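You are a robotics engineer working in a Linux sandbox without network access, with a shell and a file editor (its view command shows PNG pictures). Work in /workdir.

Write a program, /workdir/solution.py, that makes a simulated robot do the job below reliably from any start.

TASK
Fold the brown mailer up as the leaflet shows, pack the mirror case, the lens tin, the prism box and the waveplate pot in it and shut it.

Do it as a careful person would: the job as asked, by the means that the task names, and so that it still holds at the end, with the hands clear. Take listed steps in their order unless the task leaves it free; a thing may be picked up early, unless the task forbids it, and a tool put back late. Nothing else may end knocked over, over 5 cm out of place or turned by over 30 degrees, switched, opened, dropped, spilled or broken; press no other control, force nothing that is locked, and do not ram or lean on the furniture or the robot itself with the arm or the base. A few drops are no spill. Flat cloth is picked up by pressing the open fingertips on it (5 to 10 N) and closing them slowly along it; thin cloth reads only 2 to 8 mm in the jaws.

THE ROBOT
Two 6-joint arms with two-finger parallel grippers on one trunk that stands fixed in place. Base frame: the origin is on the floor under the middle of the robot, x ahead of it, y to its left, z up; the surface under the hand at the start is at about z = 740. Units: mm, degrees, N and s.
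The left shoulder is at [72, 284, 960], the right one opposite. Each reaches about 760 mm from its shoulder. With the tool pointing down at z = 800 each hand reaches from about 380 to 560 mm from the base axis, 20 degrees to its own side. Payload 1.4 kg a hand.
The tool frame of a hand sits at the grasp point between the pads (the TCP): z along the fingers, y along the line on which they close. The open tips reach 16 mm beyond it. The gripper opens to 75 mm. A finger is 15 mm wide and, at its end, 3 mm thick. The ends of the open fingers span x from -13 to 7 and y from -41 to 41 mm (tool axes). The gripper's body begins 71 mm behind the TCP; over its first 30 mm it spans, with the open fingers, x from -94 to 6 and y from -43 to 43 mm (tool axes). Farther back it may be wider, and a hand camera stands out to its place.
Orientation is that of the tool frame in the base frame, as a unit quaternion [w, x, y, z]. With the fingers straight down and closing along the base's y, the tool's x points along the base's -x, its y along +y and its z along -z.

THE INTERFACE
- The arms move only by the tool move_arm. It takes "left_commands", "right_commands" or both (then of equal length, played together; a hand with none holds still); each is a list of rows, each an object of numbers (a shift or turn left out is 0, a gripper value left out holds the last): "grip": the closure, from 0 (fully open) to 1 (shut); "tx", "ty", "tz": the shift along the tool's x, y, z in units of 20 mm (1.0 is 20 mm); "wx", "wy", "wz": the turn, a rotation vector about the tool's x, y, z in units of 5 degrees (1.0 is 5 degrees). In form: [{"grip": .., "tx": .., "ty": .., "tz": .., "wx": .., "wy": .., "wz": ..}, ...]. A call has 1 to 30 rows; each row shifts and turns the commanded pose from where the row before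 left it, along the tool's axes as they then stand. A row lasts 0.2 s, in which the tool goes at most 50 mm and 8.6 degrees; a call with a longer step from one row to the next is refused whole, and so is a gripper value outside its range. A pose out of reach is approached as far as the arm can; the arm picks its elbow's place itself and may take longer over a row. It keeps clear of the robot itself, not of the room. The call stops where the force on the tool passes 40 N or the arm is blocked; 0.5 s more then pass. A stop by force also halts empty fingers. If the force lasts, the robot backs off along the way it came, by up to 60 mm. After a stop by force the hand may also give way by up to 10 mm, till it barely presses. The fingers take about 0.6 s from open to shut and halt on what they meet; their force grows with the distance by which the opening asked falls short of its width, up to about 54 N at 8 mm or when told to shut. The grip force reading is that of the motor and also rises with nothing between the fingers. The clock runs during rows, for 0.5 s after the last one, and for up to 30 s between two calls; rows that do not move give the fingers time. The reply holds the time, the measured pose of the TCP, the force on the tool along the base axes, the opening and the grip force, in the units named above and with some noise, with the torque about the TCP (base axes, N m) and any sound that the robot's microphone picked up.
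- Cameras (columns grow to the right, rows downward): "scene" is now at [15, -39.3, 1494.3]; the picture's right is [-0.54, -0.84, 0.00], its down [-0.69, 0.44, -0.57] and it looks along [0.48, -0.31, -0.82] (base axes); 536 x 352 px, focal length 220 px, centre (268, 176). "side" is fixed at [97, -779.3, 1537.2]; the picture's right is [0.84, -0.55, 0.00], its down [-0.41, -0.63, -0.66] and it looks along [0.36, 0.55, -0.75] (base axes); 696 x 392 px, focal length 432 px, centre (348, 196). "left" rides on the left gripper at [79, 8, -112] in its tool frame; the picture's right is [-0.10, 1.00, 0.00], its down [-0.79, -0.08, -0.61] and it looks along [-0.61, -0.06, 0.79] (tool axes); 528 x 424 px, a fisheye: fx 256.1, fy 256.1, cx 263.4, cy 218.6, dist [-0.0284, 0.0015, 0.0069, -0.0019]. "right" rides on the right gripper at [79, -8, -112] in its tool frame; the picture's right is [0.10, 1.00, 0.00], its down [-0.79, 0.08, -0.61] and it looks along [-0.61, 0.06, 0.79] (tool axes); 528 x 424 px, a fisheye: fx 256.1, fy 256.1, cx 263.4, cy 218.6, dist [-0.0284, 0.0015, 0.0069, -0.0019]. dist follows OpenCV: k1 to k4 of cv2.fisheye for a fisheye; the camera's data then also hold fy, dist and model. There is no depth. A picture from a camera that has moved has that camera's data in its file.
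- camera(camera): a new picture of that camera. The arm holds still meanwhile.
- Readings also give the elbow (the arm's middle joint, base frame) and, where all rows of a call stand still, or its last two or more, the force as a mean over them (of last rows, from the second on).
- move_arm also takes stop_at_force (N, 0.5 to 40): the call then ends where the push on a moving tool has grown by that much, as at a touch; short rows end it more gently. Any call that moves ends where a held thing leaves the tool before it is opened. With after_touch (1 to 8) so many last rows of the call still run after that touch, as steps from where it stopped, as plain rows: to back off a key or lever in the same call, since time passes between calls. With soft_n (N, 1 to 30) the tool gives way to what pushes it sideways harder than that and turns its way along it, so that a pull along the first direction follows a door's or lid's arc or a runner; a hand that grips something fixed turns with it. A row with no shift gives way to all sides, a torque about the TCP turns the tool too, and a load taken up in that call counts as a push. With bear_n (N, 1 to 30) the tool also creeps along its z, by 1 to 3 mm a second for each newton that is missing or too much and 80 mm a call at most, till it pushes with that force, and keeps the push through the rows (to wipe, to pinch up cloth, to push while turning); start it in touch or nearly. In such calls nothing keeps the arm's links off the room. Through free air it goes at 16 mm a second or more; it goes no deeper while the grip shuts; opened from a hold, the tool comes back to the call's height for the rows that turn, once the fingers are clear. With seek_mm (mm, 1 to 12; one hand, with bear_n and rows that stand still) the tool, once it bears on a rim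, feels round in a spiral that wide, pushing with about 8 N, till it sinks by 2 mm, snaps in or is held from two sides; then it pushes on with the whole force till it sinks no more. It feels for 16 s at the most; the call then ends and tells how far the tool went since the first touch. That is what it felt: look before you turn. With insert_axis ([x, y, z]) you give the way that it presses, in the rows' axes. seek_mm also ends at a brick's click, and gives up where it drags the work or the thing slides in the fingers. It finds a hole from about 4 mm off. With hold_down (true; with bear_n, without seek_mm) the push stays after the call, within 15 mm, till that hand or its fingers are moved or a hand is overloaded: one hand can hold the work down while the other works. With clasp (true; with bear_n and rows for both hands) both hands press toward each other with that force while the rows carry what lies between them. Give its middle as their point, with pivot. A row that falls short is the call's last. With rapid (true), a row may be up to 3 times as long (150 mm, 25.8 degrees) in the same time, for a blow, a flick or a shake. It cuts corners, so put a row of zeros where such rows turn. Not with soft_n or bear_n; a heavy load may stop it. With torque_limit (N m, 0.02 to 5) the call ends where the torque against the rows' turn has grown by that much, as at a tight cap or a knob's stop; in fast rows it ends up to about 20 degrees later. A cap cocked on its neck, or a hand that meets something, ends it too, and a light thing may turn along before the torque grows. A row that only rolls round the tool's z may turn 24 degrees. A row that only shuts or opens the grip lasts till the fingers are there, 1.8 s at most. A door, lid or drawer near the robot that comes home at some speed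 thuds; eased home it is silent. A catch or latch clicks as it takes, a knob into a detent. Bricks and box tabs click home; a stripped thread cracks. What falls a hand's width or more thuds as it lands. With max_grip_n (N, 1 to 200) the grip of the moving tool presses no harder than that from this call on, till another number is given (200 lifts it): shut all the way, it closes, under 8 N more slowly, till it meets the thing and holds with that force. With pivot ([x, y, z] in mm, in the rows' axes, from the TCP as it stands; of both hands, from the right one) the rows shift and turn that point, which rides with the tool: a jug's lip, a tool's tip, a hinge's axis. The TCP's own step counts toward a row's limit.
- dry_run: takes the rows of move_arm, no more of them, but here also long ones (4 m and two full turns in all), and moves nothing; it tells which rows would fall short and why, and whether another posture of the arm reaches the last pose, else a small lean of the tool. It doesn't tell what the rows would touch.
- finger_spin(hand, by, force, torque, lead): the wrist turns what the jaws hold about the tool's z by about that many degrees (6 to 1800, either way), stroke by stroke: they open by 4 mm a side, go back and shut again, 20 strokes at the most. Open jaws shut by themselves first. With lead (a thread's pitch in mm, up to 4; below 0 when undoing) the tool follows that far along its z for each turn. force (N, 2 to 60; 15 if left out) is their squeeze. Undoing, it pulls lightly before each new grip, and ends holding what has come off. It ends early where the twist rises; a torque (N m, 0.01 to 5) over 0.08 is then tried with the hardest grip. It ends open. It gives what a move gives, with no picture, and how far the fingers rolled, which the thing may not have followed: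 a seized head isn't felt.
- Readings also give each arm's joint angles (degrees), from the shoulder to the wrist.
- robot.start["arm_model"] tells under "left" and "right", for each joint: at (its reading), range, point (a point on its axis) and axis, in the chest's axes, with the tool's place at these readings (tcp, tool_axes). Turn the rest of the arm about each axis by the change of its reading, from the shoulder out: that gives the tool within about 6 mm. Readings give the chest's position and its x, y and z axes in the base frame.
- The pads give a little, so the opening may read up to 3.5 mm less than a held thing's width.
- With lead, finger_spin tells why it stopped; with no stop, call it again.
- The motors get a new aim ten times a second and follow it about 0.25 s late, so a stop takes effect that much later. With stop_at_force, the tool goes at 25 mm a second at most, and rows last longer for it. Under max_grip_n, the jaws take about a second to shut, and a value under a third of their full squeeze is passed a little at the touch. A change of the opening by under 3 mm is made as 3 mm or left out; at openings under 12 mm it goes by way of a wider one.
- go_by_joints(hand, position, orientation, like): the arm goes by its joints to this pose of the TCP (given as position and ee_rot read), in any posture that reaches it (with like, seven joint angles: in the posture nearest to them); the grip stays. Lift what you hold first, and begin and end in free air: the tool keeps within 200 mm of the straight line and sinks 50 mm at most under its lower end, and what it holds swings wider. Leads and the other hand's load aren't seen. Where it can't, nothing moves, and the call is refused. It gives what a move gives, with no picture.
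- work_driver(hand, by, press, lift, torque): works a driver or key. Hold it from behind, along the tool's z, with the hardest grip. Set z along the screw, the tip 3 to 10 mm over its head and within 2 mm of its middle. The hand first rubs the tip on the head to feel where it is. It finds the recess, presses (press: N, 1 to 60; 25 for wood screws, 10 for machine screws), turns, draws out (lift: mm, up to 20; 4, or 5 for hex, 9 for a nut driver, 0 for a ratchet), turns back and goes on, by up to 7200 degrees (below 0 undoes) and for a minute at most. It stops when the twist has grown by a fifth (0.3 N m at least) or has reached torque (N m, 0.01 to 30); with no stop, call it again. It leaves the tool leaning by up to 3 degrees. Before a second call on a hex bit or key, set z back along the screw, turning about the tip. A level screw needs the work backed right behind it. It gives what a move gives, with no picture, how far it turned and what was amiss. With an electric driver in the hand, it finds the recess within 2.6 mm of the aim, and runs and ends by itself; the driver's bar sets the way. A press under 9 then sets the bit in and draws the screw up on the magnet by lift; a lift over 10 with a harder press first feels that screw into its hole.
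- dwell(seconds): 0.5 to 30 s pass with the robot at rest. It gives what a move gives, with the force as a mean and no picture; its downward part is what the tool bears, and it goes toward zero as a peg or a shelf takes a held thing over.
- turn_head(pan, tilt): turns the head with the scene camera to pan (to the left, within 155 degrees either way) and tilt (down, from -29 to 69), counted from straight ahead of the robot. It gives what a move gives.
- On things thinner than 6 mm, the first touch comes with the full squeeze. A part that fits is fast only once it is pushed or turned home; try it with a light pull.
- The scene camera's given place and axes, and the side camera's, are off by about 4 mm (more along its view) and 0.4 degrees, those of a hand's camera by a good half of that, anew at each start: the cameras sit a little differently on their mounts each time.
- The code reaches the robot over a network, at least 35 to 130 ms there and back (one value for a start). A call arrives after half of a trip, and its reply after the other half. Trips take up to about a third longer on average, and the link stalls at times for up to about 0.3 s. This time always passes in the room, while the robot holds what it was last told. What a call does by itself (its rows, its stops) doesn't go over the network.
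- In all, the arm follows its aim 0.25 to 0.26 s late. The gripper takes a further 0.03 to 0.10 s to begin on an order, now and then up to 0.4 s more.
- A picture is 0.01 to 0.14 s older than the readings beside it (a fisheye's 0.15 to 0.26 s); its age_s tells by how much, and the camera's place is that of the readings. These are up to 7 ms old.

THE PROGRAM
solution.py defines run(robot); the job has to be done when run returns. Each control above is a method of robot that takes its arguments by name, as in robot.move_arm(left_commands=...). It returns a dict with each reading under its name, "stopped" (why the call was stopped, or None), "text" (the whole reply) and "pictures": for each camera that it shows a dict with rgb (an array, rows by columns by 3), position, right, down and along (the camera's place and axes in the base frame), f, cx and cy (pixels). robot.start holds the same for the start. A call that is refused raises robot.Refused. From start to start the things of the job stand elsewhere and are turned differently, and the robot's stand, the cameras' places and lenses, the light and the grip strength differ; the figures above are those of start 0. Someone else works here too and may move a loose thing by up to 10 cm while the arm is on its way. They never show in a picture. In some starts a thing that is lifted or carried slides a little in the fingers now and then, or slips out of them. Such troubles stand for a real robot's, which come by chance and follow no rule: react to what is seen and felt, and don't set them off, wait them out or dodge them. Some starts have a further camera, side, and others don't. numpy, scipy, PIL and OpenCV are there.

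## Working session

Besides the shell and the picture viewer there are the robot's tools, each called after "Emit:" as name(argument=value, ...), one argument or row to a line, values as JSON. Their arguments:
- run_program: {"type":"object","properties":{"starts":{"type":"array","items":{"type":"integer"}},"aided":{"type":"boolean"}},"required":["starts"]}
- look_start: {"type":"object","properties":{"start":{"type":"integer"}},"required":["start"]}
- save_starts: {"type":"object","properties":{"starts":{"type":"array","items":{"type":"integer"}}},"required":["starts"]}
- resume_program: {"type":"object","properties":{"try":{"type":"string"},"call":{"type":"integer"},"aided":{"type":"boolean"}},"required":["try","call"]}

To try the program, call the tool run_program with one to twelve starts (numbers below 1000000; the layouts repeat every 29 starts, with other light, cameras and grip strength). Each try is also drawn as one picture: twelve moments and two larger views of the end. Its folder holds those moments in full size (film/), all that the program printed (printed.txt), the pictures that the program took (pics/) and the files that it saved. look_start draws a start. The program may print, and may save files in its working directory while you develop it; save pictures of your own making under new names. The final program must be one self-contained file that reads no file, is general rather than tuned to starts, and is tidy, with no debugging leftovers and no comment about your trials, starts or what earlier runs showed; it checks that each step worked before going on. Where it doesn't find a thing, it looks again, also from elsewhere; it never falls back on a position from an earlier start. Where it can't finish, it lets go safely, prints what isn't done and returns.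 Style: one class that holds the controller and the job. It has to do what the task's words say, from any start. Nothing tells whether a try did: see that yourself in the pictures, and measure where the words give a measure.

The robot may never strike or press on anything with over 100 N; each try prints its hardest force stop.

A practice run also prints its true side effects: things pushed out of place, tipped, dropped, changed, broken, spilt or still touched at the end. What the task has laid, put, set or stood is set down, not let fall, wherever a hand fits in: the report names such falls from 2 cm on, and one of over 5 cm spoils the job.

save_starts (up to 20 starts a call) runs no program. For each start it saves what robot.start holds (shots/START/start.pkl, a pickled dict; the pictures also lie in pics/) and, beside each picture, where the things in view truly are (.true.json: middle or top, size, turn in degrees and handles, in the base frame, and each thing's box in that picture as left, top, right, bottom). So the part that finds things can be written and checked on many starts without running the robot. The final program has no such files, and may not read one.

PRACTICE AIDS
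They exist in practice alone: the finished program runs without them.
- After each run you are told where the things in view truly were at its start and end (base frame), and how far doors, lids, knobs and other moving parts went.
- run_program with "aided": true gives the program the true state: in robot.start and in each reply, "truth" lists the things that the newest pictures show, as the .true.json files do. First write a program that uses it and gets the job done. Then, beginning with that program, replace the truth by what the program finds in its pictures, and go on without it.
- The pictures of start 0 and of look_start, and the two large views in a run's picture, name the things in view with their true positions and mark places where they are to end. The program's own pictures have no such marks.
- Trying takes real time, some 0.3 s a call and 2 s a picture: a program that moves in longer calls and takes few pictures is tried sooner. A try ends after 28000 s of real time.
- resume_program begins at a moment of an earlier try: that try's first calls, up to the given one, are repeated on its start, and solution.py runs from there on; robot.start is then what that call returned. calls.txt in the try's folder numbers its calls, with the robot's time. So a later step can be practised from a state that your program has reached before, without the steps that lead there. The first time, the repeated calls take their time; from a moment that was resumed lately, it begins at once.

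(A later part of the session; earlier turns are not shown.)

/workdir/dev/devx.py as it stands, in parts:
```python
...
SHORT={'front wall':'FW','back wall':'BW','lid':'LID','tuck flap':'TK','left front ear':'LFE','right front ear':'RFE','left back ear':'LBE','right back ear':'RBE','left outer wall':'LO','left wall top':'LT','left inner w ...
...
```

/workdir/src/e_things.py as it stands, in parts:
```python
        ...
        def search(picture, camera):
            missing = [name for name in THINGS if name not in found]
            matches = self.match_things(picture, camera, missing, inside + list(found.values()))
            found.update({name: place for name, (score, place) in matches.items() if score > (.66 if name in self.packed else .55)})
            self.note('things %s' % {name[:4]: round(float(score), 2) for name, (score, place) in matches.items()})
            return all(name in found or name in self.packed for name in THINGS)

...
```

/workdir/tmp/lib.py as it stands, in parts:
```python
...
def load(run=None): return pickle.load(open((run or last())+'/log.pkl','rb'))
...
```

Emit:
run_program(
  starts=[13,14,15,16,17,18,19,20,22,23],
  aided=true,
)

```text
start 13: the program ran to its end; ended at 1010 s after 489 calls; force stops 0; side effects: none; picture: runs/073_start13/film.png
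truly, at the start (base frame, mm): brown mailer middle [471.0, -135.0, 741.0], turned -110.0 degrees; mirror case middle [508.0, 185.0, 749.0], turned 147.0 degrees; brown mailer inside top [475.0, -137.0, 743.0], turned -110.0 degrees; lens tin middle [411.0, 215.0, 749.0], turned -9.0 degrees; prism box middle [419.0, -436.0, 749.0], turned 35.0 degrees; waveplate pot middle [568.0, -432.0, 749.0], turned 151.0 degrees; brown mailer left front ear middle [426.0, 24.0, 741.0], turned to -0.0 degrees (shut 90.0, open 0.0); brown mailer front wall middle [379.0, -102.0, 741.0], turned to 0.0 degrees (shut 90.0, open 0.0); brown mailer left outer wall middle [518.0, -4.0, 741.0], turned to 0.0 degrees (shut 90.0, open 0.0); brown mailer right front ear middle [334.0, -229.0, 741.0], turned to -0.0 degrees (shut 90.0, open 0.0); brown mailer left wall top middle [530.0, 29.0, 741.0], turned to 0.0 degrees (shut 90.0, open 0.0); brown mailer right inner wall middle [400.0, -332.0, 741.0], turned to 0.0 degrees (shut 90.0, open 0.0); brown mailer left inner wall middle [542.0, 61.0, 741.0], turned to 0.0 degrees (shut 90.0, open 0.0); brown mailer right wall top middle [411.0, -300.0, 741.0], turned to 0.0 degrees (shut 90.0, open 0.0); brown mailer right outer wall middle [423.0, -267.0, 741.0], turned to 0.0 degrees (shut 90.0, open 0.0); brown mailer left back ear middle [608.0, -41.0, 741.0], turned to 0.0 degrees (shut 90.0, open 0.0)
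truly, at the end (base frame, mm): brown mailer middle [379.0, -1.0, 741.0], turned -90.0 degrees; mirror case middle [352.0, -33.0, 752.0], turned 180.0 degrees; brown mailer inside top [383.0, -1.0, 743.0], turned -90.0 degrees; lens tin middle [350.0, 33.0, 752.0], turned 6.0 degrees; prism box middle [415.0, 27.0, 752.0], turned 0.0 degrees; waveplate pot middle [416.0, -27.0, 752.0], turned 167.0 degrees; brown mailer right wall top middle [379.0, -106.0, 804.0], turned to 91.0 degrees (shut 90.0, open 0.0); brown mailer left wall top middle [379.0, 104.0, 805.0], turned to 83.3 degrees (shut 90.0, open 0.0); brown mailer right front ear middle [342.0, -106.0, 772.0], turned to 89.6 degrees (shut 90.0, open 0.0); brown mailer left front ear middle [342.0, 104.0, 772.0], turned to 89.6 degrees (shut 90.0, open 0.0); brown mailer right outer wall middle [379.0, -109.0, 773.0], turned to 89.6 degrees (shut 90.0, open 0.0); brown mailer left outer wall middle [379.0, 108.0, 773.0], turned to 89.6 degrees (shut 90.0, open 0.0); brown mailer right inner wall middle [379.0, -102.0, 773.0], turned to 88.4 degrees (shut 90.0, open 0.0); brown mailer left inner wall middle [379.0, 101.0, 774.0], turned to 96.0 degrees (shut 90.0, open 0.0)
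truly, parts that move: brown mailer left front ear turns from 90 (shut) to 0 (open) degrees: -0 at the start, -17.6 to 153.4 on the way, 89.6 at the end; brown mailer front wall turns from 90 (shut) to 0 (open) degrees: 0 at the start, 0 to 142.7 on the way, 89.2 at the end; brown mailer left outer wall turns from 90 (shut) to 0 (open) degrees: 0 at the start, 0 to 89.9 on the way, 89.6 at the end; brown mailer right front ear turns from 90 (shut) to 0 (open) degrees: -0 at the start, -17.6 to 152.1 on the way, 89.6 at the end; brown mailer left wall top turns from 90 (shut) to 0 (open) degrees: 0 at the start, 0 to 98.1 on the way, 83.3 at the end; brown mailer right inner wall turns from 90 (shut) to 0 (open) degrees: 0 at the start, -1.5 to 109.3 on the way, 88.4 at the end; brown mailer left inner wall turns from 90 (shut) to 0 (open) degrees: 0 at the start, 0 to 108 on the way, 96 at the end; brown mailer right wall top turns from 90 (shut) to 0 (open) degrees: 0 at the start, -1.6 to 98.2 on the way, 91 at the end
DONE 489

start 14: the program ran to its end; ended at 1055 s after 494 calls; force stops 0; side effects: none; picture: runs/073_start14/film.png
truly, at the start (base frame, mm): brown mailer middle [361.0, -73.0, 741.0], turned -87.0 degrees; mirror case middle [383.0, 287.0, 749.0], turned 171.0 degrees; brown mailer inside top [365.0, -73.0, 743.0], turned -87.0 degrees; lens tin middle [254.0, 229.0, 749.0], turned -18.0 degrees; prism box middle [434.0, -528.0, 749.0], turned -136.0 degrees; waveplate pot middle [348.0, -389.0, 749.0], turned -166.0 degrees; brown mailer left front ear middle [258.0, 57.0, 741.0], turned to -0.0 degrees (shut 90.0, open 0.0); brown mailer right inner wall middle [371.0, -282.0, 741.0], turned to 0.0 degrees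 (shut 90.0, open 0.0); brown mailer right wall top middle [369.0, -248.0, 741.0], turned to 0.0 degrees (shut 90.0, open 0.0); brown mailer left outer wall middle [354.0, 67.0, 741.0], turned to 0.0 degrees (shut 90.0, open 0.0); brown mailer left wall top middle [353.0, 102.0, 741.0], turned to 0.0 degrees (shut 90.0, open 0.0); brown mailer right outer wall middle [367.0, -213.0, 741.0], turned to 0.0 degrees (shut 90.0, open 0.0); brown mailer left inner wall middle [351.0, 136.0, 741.0], turned to 0.0 degrees (shut 90.0, open 0.0); brown mailer front wall middle [263.0, -78.0, 741.0], turned to 0.0 degrees (shut 90.0, open 0.0); brown mailer right back ear middle [464.0, -203.0, 741.0], turned to 0.0 degrees (shut 90.0, open 0.0); brown mailer right front ear middle [270.0, -212.0, 741.0], turned to -0.0 degrees (shut 90.0, open 0.0)
truly, at the end (base frame, mm): brown mailer middle [388.0, -1.0, 742.0], turned -90.0 degrees; mirror case middle [360.0, -35.0, 752.0], turned 179.0 degrees; brown mailer inside top [392.0, -1.0, 743.0], turned -90.0 degrees; lens tin middle [359.0, 31.0, 752.0], turned 62.0 degrees; brown mailer right wall top middle [388.0, -106.0, 804.0], turned to 94.9 degrees (shut 90.0, open 0.0); brown mailer left wall top middle [388.0, 104.0, 805.0], turned to 82.0 degrees (shut 90.0, open 0.0); brown mailer right front ear middle [351.0, -106.0, 772.0], turned to 89.6 degrees (shut 90.0, open 0.0); brown mailer left front ear middle [351.0, 104.0, 772.0], turned to 89.6 degrees (shut 90.0, open 0.0); brown mailer right outer wall middle [387.0, -110.0, 773.0], turned to 89.6 degrees (shut 90.0, open 0.0); brown mailer left outer wall middle [388.0, 107.0, 773.0], turned to 89.6 degrees (shut 90.0, open 0.0)
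truly, parts that move: brown mailer left front ear turns from 90 (shut) to 0 (open) degrees: -0 at the start, -22.3 to 151.4 on the way, 89.6 at the end; brown mailer right inner wall turns from 90 (shut) to 0 (open) degrees: 0 at the start, 0 to 108.5 on the way, 85.4 at the end; brown mailer right wall top turns from 90 (shut) to 0 (open) degrees: 0 at the start, 0 to 98.9 on the way, 94.9 at the end; brown mailer left outer wall turns from 90 (shut) to 0 (open) degrees: 0 at the start, 0 to 90 on the way, 89.6 at the end; brown mailer left wall top turns from 90 (shut) to 0 (open) degrees: 0 at the start, -1.1 to 98.2 on the way, 82 at the end; brown mailer right outer wall turns from 90 (shut) to 0 (open) degrees: 0 at the start, 0 to 90.3 on the way, 89.6 at the end; brown mailer left inner wall turns from 90 (shut) to 0 (open) degrees: 0 at the start, -1.1 to 109.7 on the way, 97.3 at the end; brown mailer front wall turns from 90 (shut) to 0 (open) degrees: 0 at the start, 0 to 144.4 on the way, 89.2 at the end
DONE 494

start 15: the program ran to its end; ended at 1011 s after 493 calls; force stops 0; side effects: none; picture: runs/073_start15/film.png
truly, at the start (base frame, mm): brown mailer middle [349.0, 90.0, 741.0], turned -150.0 degrees; mirror case middle [260.0, 483.0, 749.0], turned -171.0 degrees; brown mailer inside top [351.0, 87.0, 743.0], turned -150.0 degrees; lens tin middle [407.0, 419.0, 749.0], turned 56.0 degrees; prism box middle [356.0, -328.0, 749.0], turned 31.0 degrees; waveplate pot middle [327.0, -242.0, 749.0], turned -72.0 degrees; brown mailer right back ear middle [280.0, -60.0, 741.0], turned to 0.0 degrees (shut 90.0, open 0.0); brown mailer left front ear middle [418.0, 241.0, 741.0], turned to -0.0 degrees (shut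 90.0, open 0.0); brown mailer front wall middle [301.0, 175.0, 741.0], turned to 0.0 degrees (shut 90.0, open 0.0); brown mailer right outer wall middle [227.0, 21.0, 741.0], turned to -0.0 degrees (shut 90.0, open 0.0); brown mailer right wall top middle [197.0, 4.0, 741.0], turned to -0.0 degrees (shut 90.0, open 0.0); brown mailer right inner wall middle [167.0, -13.0, 741.0], turned to -0.0 degrees (shut 90.0, open 0.0); brown mailer right lid wing middle [341.0, -140.0, 741.0], turned to 0.0 degrees (shut 90.0, open 0.0); brown mailer back wall middle [397.0, 5.0, 741.0], turned to -0.0 degrees (shut 90.0, open 0.0); brown mailer left outer wall middle [471.0, 160.0, 741.0], turned to 0.0 degrees (shut 90.0, open 0.0); brown mailer left wall top middle [501.0, 177.0, 741.0], turned to 0.0 degrees (shut 90.0, open 0.0)
truly, at the end (base frame, mm): brown mailer middle [384.0, 1.0, 742.0], turned -89.0 degrees; mirror case middle [360.0, -32.0, 752.0], turned -179.0 degrees; brown mailer inside top [388.0, 1.0, 743.0], turned -89.0 degrees; lens tin middle [355.0, 34.0, 752.0], turned 38.0 degrees; prism box middle [418.0, 28.0, 752.0], turned 2.0 degrees; waveplate pot middle [421.0, -24.0, 752.0], turned -78.0 degrees; brown mailer left wall top middle [382.0, 106.0, 804.0], turned to 93.0 degrees (shut 90.0, open 0.0); brown mailer left front ear middle [345.0, 105.0, 772.0], turned to 89.6 degrees (shut 90.0, open 0.0); brown mailer right wall top middle [386.0, -104.0, 804.0], turned to 94.9 degrees (shut 90.0, open 0.0); brown mailer right front ear middle [349.0, -105.0, 772.0], turned to 89.6 degrees (shut 90.0, open 0.0); brown mailer left outer wall middle [382.0, 109.0, 773.0], turned to 89.6 degrees (shut 90.0, open 0.0); brown mailer left inner wall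 middle [382.0, 102.0, 773.0], turned to 86.3 degrees (shut 90.0, open 0.0); brown mailer right outer wall middle [386.0, -108.0, 773.0], turned to 89.6 degrees (shut 90.0, open 0.0)
truly, parts that move: brown mailer right back ear turns from 90 (shut) to 0 (open) degrees: 0 at the start, -26.9 to 147.5 on the way, 89.6 at the end; brown mailer left front ear turns from 90 (shut) to 0 (open) degrees: -0 at the start, -22.5 to 154.7 on the way, 89.6 at the end; brown mailer front wall turns from 90 (shut) to 0 (open) degrees: 0 at the start, -0.8 to 144.5 on the way, 89.2 at the end; brown mailer right outer wall turns from 90 (shut) to 0 (open) degrees: -0 at the start, -0 to 89.9 on the way, 89.6 at the end; brown mailer right wall top turns from 90 (shut) to 0 (open) degrees: -0 at the start, -1.2 to 98.2 on the way, 94.9 at the end; brown mailer right inner wall turns from 90 (shut) to 0 (open) degrees: -0 at the start, -1.2 to 108.7 on the way, 85.4 at the end; brown mailer right lid wing turns from 90 (shut) to 0 (open) degrees: 0 at the start, -0.6 to 172 on the way, 98.8 at the end; brown mailer back wall turns from 90 (shut) to 0 (open) degrees: -0 at the start, -0 to 147.2 on the way, 91.1 at the end
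DONE 493

start 16: the program ran to its end; ended at 1151 s after 567 calls; force stops 0; side effects: none; picture: runs/073_start16/film.png
truly, at the start (base frame, mm): brown mailer middle [521.0, -100.0, 741.0], turned 131.0 degrees; mirror case middle [517.0, 205.0, 749.0], turned 67.0 degrees; brown mailer inside top [518.0, -103.0, 743.0], turned 131.0 degrees; lens tin middle [419.0, 303.0, 749.0], turned -155.0 degrees; prism box middle [378.0, -418.0, 749.0], turned -179.0 degrees; waveplate pot middle [542.0, -377.0, 749.0], turned -74.0 degrees; brown mailer lid middle [374.0, -228.0, 741.0], turned to 0.0 degrees (shut 90.0, open 0.0); brown mailer right lid wing middle [294.0, -138.0, 741.0], turned to 0.0 degrees (shut 90.0, open 0.0); brown mailer right inner wall middle [383.0, 58.0, 741.0], turned to 0.0 degrees (shut 90.0, open 0.0); brown mailer back wall middle [447.0, -165.0, 741.0], turned to -0.0 degrees (shut 90.0, open 0.0); brown mailer tuck flap middle [304.0, -289.0, 741.0], turned to -0.0 degrees (shut 90.0, open 0.0); brown mailer right wall top middle [406.0, 32.0, 741.0], turned to 0.0 degrees (shut 90.0, open 0.0); brown mailer right back ear middle [359.0, -62.0, 741.0], turned to 0.0 degrees (shut 90.0, open 0.0); brown mailer right outer wall middle [429.0, 5.0, 741.0], turned to 0.0 degrees (shut 90.0, open 0.0); brown mailer left lid wing middle [452.0, -320.0, 741.0], turned to 0.0 degrees (shut 90.0, open 0.0); brown mailer right front ear middle [505.0, 65.0, 741.0], turned to -0.0 degrees (shut 90.0, open 0.0)
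truly, at the end (base frame, mm): brown mailer middle [383.0, -2.0, 742.0], turned -86.0 degrees; brown mailer inside top [387.0, -2.0, 743.0], turned -86.0 degrees; lens tin middle [354.0, 28.0, 752.0], turned -152.0 degrees; prism box middle [417.0, 28.0, 752.0], turned -177.0 degrees; waveplate pot middle [422.0, -24.0, 752.0], turned -60.0 degrees; brown mailer right wall top middle [390.0, -107.0, 804.0], turned to 94.9 degrees (shut 90.0, open 0.0); brown mailer left wall top middle [376.0, 103.0, 804.0], turned to 93.3 degrees (shut 90.0, open 0.0); brown mailer right front ear middle [353.0, -110.0, 772.0], turned to 89.6 degrees (shut 90.0, open 0.0); brown mailer left front ear middle [339.0, 100.0, 772.0], turned to 89.6 degrees (shut 90.0, open 0.0); brown mailer right outer wall middle [390.0, -111.0, 773.0], turned to 89.6 degrees (shut 90.0, open 0.0); brown mailer left outer wall middle [376.0, 106.0, 773.0], turned to 89.6 degrees (shut 90.0, open 0.0)
truly, parts that move: brown mailer lid turns from 90 (shut) to 0 (open) degrees: 0 at the start, -38.1 to 91.1 on the way, 91.1 at the end; brown mailer right lid wing turns from 90 (shut) to 0 (open) degrees: 0 at the start, -0.2 to 172 on the way, 102.6 at the end; brown mailer right inner wall turns from 90 (shut) to 0 (open) degrees: 0 at the start, -1.5 to 109.9 on the way, 85 at the end; brown mailer back wall turns from 90 (shut) to 0 (open) degrees: -0 at the start, -0 to 146.8 on the way, 90.9 at the end; brown mailer tuck flap turns from 90 (shut) to 0 (open) degrees: -0 at the start, -1.2 to 115.2 on the way, 88.5 at the end; brown mailer right wall top turns from 90 (shut) to 0 (open) degrees: 0 at the start, -1.6 to 98 on the way, 94.9 at the end; brown mailer right back ear turns from 90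 (shut) to 0 (open) degrees: 0 at the start, -25.8 to 146.7 on the way, 89.6 at the end; brown mailer right outer wall turns from 90 (shut) to 0 (open) degrees: 0 at the start, 0 to 90.3 on the way, 89.6 at the end
DONE 567

start 17: the program ran to its end; ended at 1046 s after 508 calls; force stops 0; side effects: none; picture: runs/073_start17/film.png
truly, at the start (base frame, mm): brown mailer middle [387.0, -51.0, 741.0], turned -102.0 degrees; mirror case middle [407.0, 279.0, 749.0], turned -20.0 degrees; brown mailer inside top [391.0, -52.0, 743.0], turned -102.0 degrees; lens tin middle [580.0, 131.0, 749.0], turned -86.0 degrees; prism box middle [534.0, -320.0, 749.0], turned -11.0 degrees; waveplate pot middle [546.0, -396.0, 749.0], turned 139.0 degrees; brown mailer left front ear middle [322.0, 102.0, 741.0], turned to -0.0 degrees (shut 90.0, open 0.0); brown mailer front wall middle [292.0, -30.0, 741.0], turned to 0.0 degrees (shut 90.0, open 0.0); brown mailer right front ear middle [264.0, -162.0, 741.0], turned to -0.0 degrees (shut 90.0, open 0.0); brown mailer right outer wall middle [357.0, -188.0, 741.0], turned to 0.0 degrees (shut 90.0, open 0.0); brown mailer right wall top middle [350.0, -222.0, 741.0], turned to 0.0 degrees (shut 90.0, open 0.0); brown mailer right inner wall middle [343.0, -255.0, 741.0], turned to 0.0 degrees (shut 90.0, open 0.0); brown mailer left outer wall middle [417.0, 86.0, 741.0], turned to 0.0 degrees (shut 90.0, open 0.0); brown mailer left wall top middle [425.0, 120.0, 741.0], turned to 0.0 degrees (shut 90.0, open 0.0); brown mailer right back ear middle [453.0, -203.0, 741.0], turned to 0.0 degrees (shut 90.0, open 0.0); brown mailer left inner wall middle [432.0, 154.0, 741.0], turned to 0.0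 degrees (shut 90.0, open 0.0)
truly, at the end (base frame, mm): brown mailer middle [384.0, 0.0, 742.0], turned -89.0 degrees; mirror case middle [359.0, -34.0, 752.0], turned 0.0 degrees; brown mailer inside top [388.0, 0.0, 743.0], turned -89.0 degrees; lens tin middle [352.0, 34.0, 752.0], turned -68.0 degrees; prism box middle [417.0, 28.0, 752.0], turned 1.0 degrees; waveplate pot middle [419.0, -23.0, 752.0], turned 151.0 degrees; brown mailer left wall top middle [382.0, 105.0, 804.0], turned to 93.3 degrees (shut 90.0, open 0.0); brown mailer right wall top middle [386.0, -105.0, 804.0], turned to 94.9 degrees (shut 90.0, open 0.0); brown mailer left front ear middle [345.0, 104.0, 772.0], turned to 89.6 degrees (shut 90.0, open 0.0); brown mailer right front ear middle [349.0, -106.0, 772.0], turned to 89.6 degrees (shut 90.0, open 0.0); brown mailer left outer wall middle [382.0, 109.0, 773.0], turned to 89.6 degrees (shut 90.0, open 0.0); brown mailer right outer wall middle [386.0, -108.0, 773.0], turned to 89.6 degrees (shut 90.0, open 0.0); brown mailer left inner wall middle [382.0, 101.0, 773.0], turned to 86.1 degrees (shut 90.0, open 0.0)
truly, parts that move: brown mailer left front ear turns from 90 (shut) to 0 (open) degrees: -0 at the start, -20.7 to 155 on the way, 89.6 at the end; brown mailer front wall turns from 90 (shut) to 0 (open) degrees: 0 at the start, 0 to 143.8 on the way, 89.2 at the end; brown mailer right front ear turns from 90 (shut) to 0 (open) degrees: -0 at the start, -20.7 to 150 on the way, 89.6 at the end; brown mailer right outer wall turns from 90 (shut) to 0 (open) degrees: 0 at the start, 0 to 90.4 on the way, 89.6 at the end; brown mailer right wall top turns from 90 (shut) to 0 (open) degrees: 0 at the start, -1.6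 to 98.1 on the way, 94.9 at the end; brown mailer right inner wall turns from 90 (shut) to 0 (open) degrees: 0 at the start, -1.5 to 109.1 on the way, 85.4 at the end; brown mailer left outer wall turns from 90 (shut) to 0 (open) degrees: 0 at the start, 0 to 90.3 on the way, 89.6 at the end; brown mailer left wall top turns from 90 (shut) to 0 (open) degrees: 0 at the start, -0.1 to 98 on the way, 93.3 at the end
DONE 508

start 18: the program ran to its end; ended at 1051 s after 515 calls; force stops 0; side effects: none; picture: runs/073_start18/film.png
truly, at the start (base frame, mm): brown mailer middle [404.0, -1.0, 741.0], turned -136.0 degrees; mirror case middle [502.0, 282.0, 749.0], turned -100.0 degrees; brown mailer inside top [407.0, -4.0, 743.0], turned -136.0 degrees; lens tin middle [655.0, 394.0, 749.0], turned 68.0 degrees; prism box middle [348.0, -338.0, 749.0], turned -42.0 degrees; waveplate pot middle [550.0, -366.0, 749.0], turned 75.0 degrees; brown mailer right wall top middle [279.0, -123.0, 741.0], turned to 0.0 degrees (shut 90.0, open 0.0); brown mailer right outer wall middle [304.0, -99.0, 741.0], turned to 0.0 degrees (shut 90.0, open 0.0); brown mailer right inner wall middle [254.0, -147.0, 741.0], turned to 0.0 degrees (shut 90.0, open 0.0); brown mailer right back ear middle [375.0, -165.0, 741.0], turned to 0.0 degrees (shut 90.0, open 0.0); brown mailer right front ear middle [240.0, -26.0, 741.0], turned to -0.0 degrees (shut 90.0, open 0.0); brown mailer right lid wing middle [454.0, -226.0, 741.0], turned to 0.0 degrees (shut 90.0, open 0.0); brown mailer back wall middle [472.0, -72.0, 741.0], turned to -0.0 degrees (shut 90.0, open 0.0); brown mailer front wall middle [336.0, 69.0, 741.0], turned to 0.0 degrees (shut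 90.0, open 0.0); brown mailer lid middle [540.0, -141.0, 741.0], turned to 0.0 degrees (shut 90.0, open 0.0); brown mailer left outer wall middle [504.0, 96.0, 741.0], turned to 0.0 degrees (shut 90.0, open 0.0)
truly, at the end (base frame, mm): brown mailer middle [382.0, 0.0, 741.0], turned -89.0 degrees; mirror case middle [357.0, -34.0, 752.0], turned -89.0 degrees; brown mailer inside top [386.0, 0.0, 743.0], turned -89.0 degrees; lens tin middle [353.0, 33.0, 752.0], turned 60.0 degrees; prism box middle [416.0, 29.0, 752.0], turned -1.0 degrees; waveplate pot middle [419.0, -24.0, 752.0], turned 83.0 degrees; brown mailer left wall top middle [380.0, 105.0, 804.0], turned to 92.3 degrees (shut 90.0, open 0.0); brown mailer right wall top middle [384.0, -105.0, 804.0], turned to 93.6 degrees (shut 90.0, open 0.0); brown mailer left front ear middle [343.0, 104.0, 772.0], turned to 89.6 degrees (shut 90.0, open 0.0); brown mailer right front ear middle [347.0, -106.0, 772.0], turned to 89.6 degrees (shut 90.0, open 0.0); brown mailer left outer wall middle [380.0, 108.0, 773.0], turned to 89.6 degrees (shut 90.0, open 0.0); brown mailer right outer wall middle [384.0, -109.0, 773.0], turned to 89.6 degrees (shut 90.0, open 0.0); brown mailer left inner wall middle [380.0, 101.0, 773.0], turned to 87.0 degrees (shut 90.0, open 0.0)
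truly, parts that move: brown mailer right wall top turns from 90 (shut) to 0 (open) degrees: 0 at the start, -1.6 to 98.2 on the way, 93.6 at the end; brown mailer right outer wall turns from 90 (shut) to 0 (open) degrees: 0 at the start, 0 to 89.9 on the way, 89.6 at the end; brown mailer right inner wall turns from 90 (shut) to 0 (open) degrees: 0 at the start, -1.5 to 105.6 on the way, 85.7 at the end; brown mailer right back ear turns from 90 (shut) to 0 (open) degrees: 0 at the start, -22.6 to 147.9 on the way, 89.6 at the end; brown mailer right front ear turns from 90 (shut) to 0 (open) degrees: -0 at the start, -18.9 to 149.5 on the way, 89.6 at the end; brown mailer right lid wing turns from 90 (shut) to 0 (open) degrees: 0 at the start, -0.1 to 172 on the way, 100.8 at the end; brown mailer back wall turns from 90 (shut) to 0 (open) degrees: -0 at the start, -0 to 145.7 on the way, 91.1 at the end; brown mailer front wall turns from 90 (shut) to 0 (open) degrees: 0 at the start, 0 to 143.2 on the way, 89.2 at the end
DONE 515

start 19: the program ran to its end; ended at 1015 s after 506 calls; force stops 0; side effects: none; picture: runs/073_start19/film.png
truly, at the start (base frame, mm): brown mailer middle [425.0, -120.0, 741.0], turned -41.0 degrees; mirror case middle [375.0, 221.0, 749.0], turned 93.0 degrees; brown mailer inside top [427.0, -117.0, 743.0], turned -41.0 degrees; lens tin middle [273.0, 229.0, 749.0], turned -122.0 degrees; prism box middle [358.0, -388.0, 749.0], turned -140.0 degrees; waveplate pot middle [349.0, -499.0, 749.0], turned -19.0 degrees; brown mailer right front ear middle [464.0, -281.0, 741.0], turned to -0.0 degrees (shut 90.0, open 0.0); brown mailer front wall middle [361.0, -194.0, 741.0], turned to 0.0 degrees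 (shut 90.0, open 0.0); brown mailer left inner wall middle [266.0, 16.0, 741.0], turned to 0.0 degrees (shut 90.0, open 0.0); brown mailer left wall top middle [292.0, -6.0, 741.0], turned to 0.0 degrees (shut 90.0, open 0.0); brown mailer right outer wall middle [531.0, -211.0, 741.0], turned to 0.0 degrees (shut 90.0, open 0.0); brown mailer left outer wall middle [318.0, -29.0, 741.0], turned to 0.0 degrees (shut 90.0, open 0.0); brown mailer right wall top middle [558.0, -233.0, 741.0], turned to 0.0 degrees (shut 90.0, open 0.0); brown mailer left back ear middle [385.0, 42.0, 741.0], turned to 0.0 degrees (shut 90.0, open 0.0); brown mailer right inner wall middle [584.0, -256.0, 741.0], turned to 0.0 degrees (shut 90.0, open 0.0); brown mailer left front ear middle [259.0, -106.0, 741.0], turned to -0.0 degrees (shut 90.0, open 0.0)
truly, at the end (base frame, mm): brown mailer middle [385.0, 0.0, 741.0], turned -91.0 degrees; mirror case middle [359.0, -32.0, 752.0], turned 88.0 degrees; brown mailer inside top [389.0, 0.0, 743.0], turned -91.0 degrees; lens tin middle [356.0, 33.0, 752.0], turned -75.0 degrees; prism box middle [421.0, 24.0, 752.0], turned 179.0 degrees; waveplate pot middle [421.0, -28.0, 752.0], turned 14.0 degrees; brown mailer left wall top middle [387.0, 105.0, 805.0], turned to 81.7 degrees (shut 90.0, open 0.0); brown mailer right wall top middle [383.0, -105.0, 804.0], turned to 93.9 degrees (shut 90.0, open 0.0); brown mailer left front ear middle [350.0, 106.0, 772.0], turned to 89.6 degrees (shut 90.0, open 0.0); brown mailer right front ear middle [346.0, -104.0, 772.0], turned to 89.6 degrees (shut 90.0, open 0.0); brown mailer left outer wall middle [387.0, 108.0, 773.0], turned to 89.6 degrees (shut 90.0, open 0.0); brown mailer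 right outer wall middle [383.0, -109.0, 773.0], turned to 89.6 degrees (shut 90.0, open 0.0)
truly, parts that move: brown mailer right front ear turns from 90 (shut) to 0 (open) degrees: -0 at the start, -17.4 to 152.8 on the way, 89.6 at the end; brown mailer front wall turns from 90 (shut) to 0 (open) degrees: 0 at the start, 0 to 142.6 on the way, 89.2 at the end; brown mailer left inner wall turns from 90 (shut) to 0 (open) degrees: 0 at the start, -1.1 to 110.9 on the way, 97.6 at the end; brown mailer left wall top turns from 90 (shut) to 0 (open) degrees: 0 at the start, -1 to 98.2 on the way, 81.7 at the end; brown mailer right outer wall turns from 90 (shut) to 0 (open) degrees: 0 at the start, 0 to 90.3 on the way, 89.6 at the end; brown mailer left outer wall turns from 90 (shut) to 0 (open) degrees: 0 at the start, 0 to 90 on the way, 89.6 at the end; brown mailer right wall top turns from 90 (shut) to 0 (open) degrees: 0 at the start, 0 to 98.9 on the way, 93.9 at the end; brown mailer left back ear turns from 90 (shut) to 0 (open) degrees: 0 at the start, -19.5 to 145.2 on the way, 89.6 at the end
Trying to pack the prism box: the prism box is not in the fingers
DONE 506

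start 20: the program ran to its end; ended at 1125 s after 532 calls; force stops 0; side effects: none; picture: runs/073_start20/film.png
truly, at the start (base frame, mm): brown mailer middle [364.0, -62.0, 741.0], turned -54.0 degrees; mirror case middle [394.0, 328.0, 749.0], turned 173.0 degrees; brown mailer inside top [367.0, -60.0, 743.0], turned -54.0 degrees; lens tin middle [286.0, 230.0, 749.0], turned -67.0 degrees; prism box middle [385.0, -384.0, 749.0], turned 19.0 degrees; waveplate pot middle [467.0, -535.0, 749.0], turned 10.0 degrees; brown mailer left outer wall middle [281.0, 51.0, 741.0], turned to 0.0 degrees (shut 90.0, open 0.0); brown mailer left wall top middle [261.0, 79.0, 741.0], turned to 0.0 degrees (shut 90.0, open 0.0); brown mailer left inner wall middle [240.0, 106.0, 741.0], turned to 0.0 degrees (shut 90.0, open 0.0); brown mailer left front ear middle [206.0, -11.0, 741.0], turned to -0.0 degrees (shut 90.0, open 0.0); brown mailer left back ear middle [362.0, 104.0, 741.0], turned to 0.0 degrees (shut 90.0, open 0.0); brown mailer front wall middle [285.0, -120.0, 741.0], turned to 0.0 degrees (shut 90.0, open 0.0); brown mailer back wall middle [443.0, -4.0, 741.0], turned to -0.0 degrees (shut 90.0, open 0.0); brown mailer left lid wing middle [451.0, 151.0, 741.0], turned to 0.0 degrees (shut 90.0, open 0.0); brown mailer lid middle [521.0, 52.0, 741.0], turned to 0.0 degrees (shut 90.0, open 0.0); brown mailer right outer wall middle [447.0, -175.0, 741.0], turned to 0.0 degrees (shut 90.0, open 0.0)
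truly, at the end (base frame, mm): brown mailer middle [382.0, -1.0, 742.0], turned -90.0 degrees; mirror case middle [349.0, -34.0, 752.0], turned 178.0 degrees; brown mailer inside top [386.0, -1.0, 743.0], turned -90.0 degrees; lens tin middle [348.0, 33.0, 752.0], turned -20.0 degrees; prism box middle [413.0, 25.0, 752.0], turned -1.0 degrees; waveplate pot middle [410.0, -28.0, 752.0], turned 37.0 degrees; brown mailer right wall top middle [381.0, -106.0, 804.0], turned to 94.9 degrees (shut 90.0, open 0.0); brown mailer left wall top middle [382.0, 104.0, 805.0], turned to 82.3 degrees (shut 90.0, open 0.0); brown mailer left front ear middle [345.0, 104.0, 772.0], turned to 89.6 degrees (shut 90.0, open 0.0); brown mailer right outer wall middle [381.0, -109.0, 773.0], turned to 89.6 degrees (shut 90.0, open 0.0); brown mailer left outer wall middle [382.0, 108.0, 773.0], turned to 89.6 degrees (shut 90.0, open 0.0)
truly, parts that move: brown mailer left outer wall turns from 90 (shut) to 0 (open) degrees: 0 at the start, 0 to 90.3 on the way, 89.6 at the end; brown mailer left wall top turns from 90 (shut) to 0 (open) degrees: 0 at the start, -1.1 to 98.2 on the way, 82.3 at the end; brown mailer left inner wall turns from 90 (shut) to 0 (open) degrees: 0 at the start, -1.1 to 110.9 on the way, 97 at the end; brown mailer left front ear turns from 90 (shut) to 0 (open) degrees: -0 at the start, -16.3 to 152.5 on the way, 89.6 at the end; brown mailer left back ear turns from 90 (shut) to 0 (open) degrees: 0 at the start, -23.1 to 147.8 on the way, 89.6 at the end; brown mailer front wall turns from 90 (shut) to 0 (open) degrees: 0 at the start, 0 to 142.3 on the way, 89.2 at the end; brown mailer back wall turns from 90 (shut) to 0 (open) degrees: -0 at the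 start, -0 to 145.9 on the way, 91.2 at the end; brown mailer left lid wing turns from 90 (shut) to 0 (open) degrees: 0 at the start, 0 to 172 on the way, 102.5 at the end
Trying to clear the table: the mirror case is not in the fingers
DONE 532

start 22: the program ran to its end; ended at 1076 s after 548 calls; force stops 0; side effects: none; picture: runs/073_start22/film.png
truly, at the start (base frame, mm): brown mailer middle [316.0, -25.0, 741.0], turned -111.0 degrees; mirror case middle [516.0, 312.0, 749.0], turned -170.0 degrees; brown mailer inside top [320.0, -27.0, 743.0], turned -111.0 degrees; lens tin middle [295.0, 350.0, 749.0], turned -177.0 degrees; prism box middle [328.0, -357.0, 749.0], turned -18.0 degrees; waveplate pot middle [496.0, -341.0, 749.0], turned 6.0 degrees; brown mailer left front ear middle [274.0, 135.0, 741.0], turned to -0.0 degrees (shut 90.0, open 0.0); brown mailer left outer wall middle [366.0, 106.0, 741.0], turned to 0.0 degrees (shut 90.0, open 0.0); brown mailer left wall top middle [379.0, 138.0, 741.0], turned to 0.0 degrees (shut 90.0, open 0.0); brown mailer left inner wall middle [391.0, 170.0, 741.0], turned to 0.0 degrees (shut 90.0, open 0.0); brown mailer right back ear middle [359.0, -186.0, 741.0], turned to 0.0 degrees (shut 90.0, open 0.0); brown mailer front wall middle [225.0, 10.0, 741.0], turned to 0.0 degrees (shut 90.0, open 0.0); brown mailer right wall top middle [254.0, -189.0, 741.0], turned to 0.0 degrees (shut 90.0, open 0.0); brown mailer right outer wall middle [266.0, -156.0, 741.0], turned to 0.0 degrees (shut 90.0, open 0.0); brown mailer right inner wall middle [242.0, -221.0, 741.0], turned to 0.0 degrees (shut 90.0, open 0.0); brown mailer right lid wing middle [456.0, -208.0, 741.0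], turned to 0.0 degrees (shut 90.0, open 0.0)
truly, at the end (base frame, mm): brown mailer middle [385.0, 0.0, 742.0], turned -89.0 degrees; mirror case middle [360.0, -34.0, 752.0], turned 180.0 degrees; brown mailer inside top [389.0, 0.0, 743.0], turned -89.0 degrees; lens tin middle [357.0, 32.0, 752.0], turned 141.0 degrees; prism box middle [419.0, 26.0, 752.0], turned 2.0 degrees; waveplate pot middle [422.0, -26.0, 752.0], turned 12.0 degrees; brown mailer left wall top middle [384.0, 105.0, 804.0], turned to 93.1 degrees (shut 90.0, open 0.0); brown mailer right wall top middle [386.0, -105.0, 804.0], turned to 94.9 degrees (shut 90.0, open 0.0); brown mailer left front ear middle [347.0, 105.0, 772.0], turned to 89.6 degrees (shut 90.0, open 0.0); brown mailer right front ear middle [349.0, -105.0, 772.0], turned to 89.6 degrees (shut 90.0, open 0.0); brown mailer left outer wall middle [384.0, 109.0, 773.0], turned to 89.6 degrees (shut 90.0, open 0.0); brown mailer right outer wall middle [386.0, -109.0, 773.0], turned to 89.6 degrees (shut 90.0, open 0.0); brown mailer left inner wall middle [384.0, 101.0, 773.0], turned to 86.2 degrees (shut 90.0, open 0.0)
truly, parts that move: brown mailer left front ear turns from 90 (shut) to 0 (open) degrees: -0 at the start, -21.2 to 151.4 on the way, 89.6 at the end; brown mailer left outer wall turns from 90 (shut) to 0 (open) degrees: 0 at the start, 0 to 90.1 on the way, 89.6 at the end; brown mailer left wall top turns from 90 (shut) to 0 (open) degrees: 0 at the start, 0 to 97.8 on the way, 93.1 at the end; brown mailer left inner wall turns from 90 (shut) to 0 (open) degrees: 0 at the start, -0.1 to 108.1 on the way, 86.2 at the end; brown mailer right back ear turns from 90 (shut) to 0 (open) degrees: 0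 at the start, -22.3 to 144 on the way, 89.6 at the end; brown mailer front wall turns from 90 (shut) to 0 (open) degrees: 0 at the start, -0.8 to 144 on the way, 89.2 at the end; brown mailer right wall top turns from 90 (shut) to 0 (open) degrees: 0 at the start, -1.1 to 98.2 on the way, 94.9 at the end; brown mailer right outer wall turns from 90 (shut) to 0 (open) degrees: 0 at the start, 0 to 90 on the way, 89.6 at the end
Trying to clear the table: the mirror case is not in the fingers
DONE 548

start 23: the program ran to its end; ended at 987 s after 482 calls; force stops 0; side effects: none; picture: runs/073_start23/film.png
truly, at the start (base frame, mm): brown mailer middle [448.0, 58.0, 741.0], turned 31.0 degrees; mirror case middle [552.0, 350.0, 749.0], turned 63.0 degrees; brown mailer inside top [446.0, 62.0, 743.0], turned 31.0 degrees; lens tin middle [345.0, 481.0, 749.0], turned -150.0 degrees; prism box middle [295.0, -247.0, 749.0], turned -58.0 degrees; waveplate pot middle [410.0, -392.0, 749.0], turned -176.0 degrees; brown mailer lid middle [349.0, 226.0, 741.0], turned to 0.0 degrees (shut 90.0, open 0.0); brown mailer tuck flap middle [302.0, 306.0, 741.0], turned to -0.0 degrees (shut 90.0, open 0.0); brown mailer left inner wall middle [268.0, -48.0, 741.0], turned to 0.0 degrees (shut 90.0, open 0.0); brown mailer left lid wing middle [245.0, 166.0, 741.0], turned to 0.0 degrees (shut 90.0, open 0.0); brown mailer left wall top middle [298.0, -31.0, 741.0], turned to 0.0 degrees (shut 90.0, open 0.0); brown mailer back wall middle [398.0, 143.0, 741.0], turned to -0.0 degrees (shut 90.0, open 0.0); brown mailer left outer wall middle [328.0, -13.0, 741.0], turned to 0.0 degrees (shut 90.0, open 0.0); brown mailer right lid wing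 middle [452.0, 288.0, 741.0], turned to 0.0 degrees (shut 90.0, open 0.0); brown mailer left front ear middle [381.0, -94.0, 741.0], turned to -0.0 degrees (shut 90.0, open 0.0); brown mailer left back ear middle [283.0, 73.0, 741.0], turned to 0.0 degrees (shut 90.0, open 0.0)
truly, at the end (base frame, mm): brown mailer middle [381.0, 0.0, 741.0], turned -90.0 degrees; mirror case middle [356.0, -34.0, 752.0], turned 89.0 degrees; brown mailer inside top [385.0, 0.0, 743.0], turned -90.0 degrees; lens tin middle [353.0, 32.0, 752.0], turned 177.0 degrees; prism box middle [415.0, 28.0, 752.0], turned -1.0 degrees; waveplate pot middle [420.0, -24.0, 752.0], turned -161.0 degrees; brown mailer left wall top middle [381.0, 105.0, 805.0], turned to 82.5 degrees (shut 90.0, open 0.0); brown mailer right wall top middle [381.0, -105.0, 805.0], turned to 89.2 degrees (shut 90.0, open 0.0); brown mailer left front ear middle [344.0, 105.0, 772.0], turned to 89.6 degrees (shut 90.0, open 0.0); brown mailer right front ear middle [344.0, -105.0, 772.0], turned to 89.6 degrees (shut 90.0, open 0.0); brown mailer left outer wall middle [381.0, 108.0, 773.0], turned to 89.6 degrees (shut 90.0, open 0.0); brown mailer right outer wall middle [381.0, -109.0, 773.0], turned to 89.6 degrees (shut 90.0, open 0.0); brown mailer left inner wall middle [381.0, 101.0, 774.0], turned to 96.8 degrees (shut 90.0, open 0.0)
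truly, parts that move: brown mailer lid turns from 90 (shut) to 0 (open) degrees: 0 at the start, -37.2 to 90.9 on the way, 90.9 at the end; brown mailer tuck flap turns from 90 (shut) to 0 (open) degrees: -0 at the start, -0.7 to 115.3 on the way, 88.7 at the end; brown mailer left inner wall turns from 90 (shut) to 0 (open) degrees: 0 at the start, 0 to 109.4 on the way, 96.8 at the end; brown mailer left lid wing turns from 90 (shut) to 0 (open) degrees: 0 at the start, 0 to 172 on the way, 100.4 at the end; brown mailer left wall top turns from 90 (shut) to 0 (open) degrees: 0 at the start, 0 to 98.2 on the way, 82.5 at the end; brown mailer back wall turns from 90 (shut) to 0 (open) degrees: -0 at the start, -0.1 to 145.1 on the way, 91.1 at the end; brown mailer left outer wall turns from 90 (shut) to 0 (open) degrees: 0 at the start, 0 to 90 on the way, 89.6 at the end; brown mailer right lid wing turns from 90 (shut) to 0 (open) degrees: 0 at the start, 0 to 172 on the way, 96.3 at the end
DONE 482
```

```bash
cd /workdir; cat > tmp/fin.py <<'E'
"""python3 tmp/fin.py RUN : final true angles, mishaps, risks"""
exec(open('/workdir/tmp/lib.py').read())
for run in sorted(glob.glob(f'/workdir/runs/{sys.argv[1]}_*')):
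    L=load(run); T=L[-1]['T']; t=open(run+'/notes.txt').read()
    print(os.path.basename(run)[4:],' '.join('%s=%.0f'%(v,T['brown mailer '+k]['now']) for k,v in SHORT.items() if 'brown mailer '+k in T and v in('LID','TK','LW','RW','LT','RT','LI','RI')),'tilt',T['brown mailer']['tilt'])
    for l in t.split('\n'):
        if re.search('MISHAP|RETRY|ABORT|blocked|slipped|risk|no view',l) or ('>>' in l and 'click' not in l and 'left the tool' not in l): print('     ',l[:170])
E
python3 tmp/fin.py 073
```

```text
start13 LID=91 TK=89 LT=83 LI=96 RT=91 RI=88 LW=101 RW=99 tilt 0
       ! swing right risk 0.6 ends [58 7]
start14 LID=91 TK=89 LT=82 LI=97 RT=95 RI=85 LW=102 RW=100 tilt 0
start15 LID=91 TK=89 LT=93 LI=86 RT=95 RI=85 LW=102 RW=99 tilt 0
      slipped #122 d=0,-0,0 tilt 3 BW=3 | l [-24 -33 110] e[11 49 2] F[-1 -1 0] w30.4
       ! swing right risk 0.5 ends [58 9]
start16 LID=91 TK=88 LT=93 LI=86 RT=95 RI=85 LW=101 RW=103 tilt 0
      RETRY shut the lid #529
start17 LID=91 TK=89 LT=93 LI=86 RT=95 RI=85 LW=102 RW=100 tilt 0
       ! swing right risk 0.8 ends [58 6]
start18 LID=91 TK=89 LT=92 LI=87 RT=94 RI=86 LW=102 RW=101 tilt 0
start19 LID=91 TK=89 LT=82 LI=98 RT=94 RI=85 LW=101 RW=99 tilt 0
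      MISHAP pack the prism box: the prism box is not in the fingers #333 d=-1,-0,-0
      RETRY pack the prism box #356
start20 LID=90 TK=90 LT=82 LI=97 RT=95 RI=85 LW=102 RW=102 tilt 0
      MISHAP clear the table: the mirror case is not in the fingers #58 d=-0,-0,-0
      RETRY clear the table #70
start22 LID=91 TK=89 LT=93 LI=86 RT=95 RI=85 LW=102 RW=101 tilt 0
      MISHAP clear the table: the mirror case is not in the fingers #75 d=0,-0,-0
      RETRY clear the table #87
      slipped #187 d=1,1,1 tilt 3 BW=3 | l [-25 -43 107] e[10 39 0] F[0 0 0] w30.2
       ! swing right risk 0.8 ends [58 6]
start23 LID=91 TK=89 LT=82 LI=97 RT=89 RI=90 LW=100 RW=96 tilt 0
```

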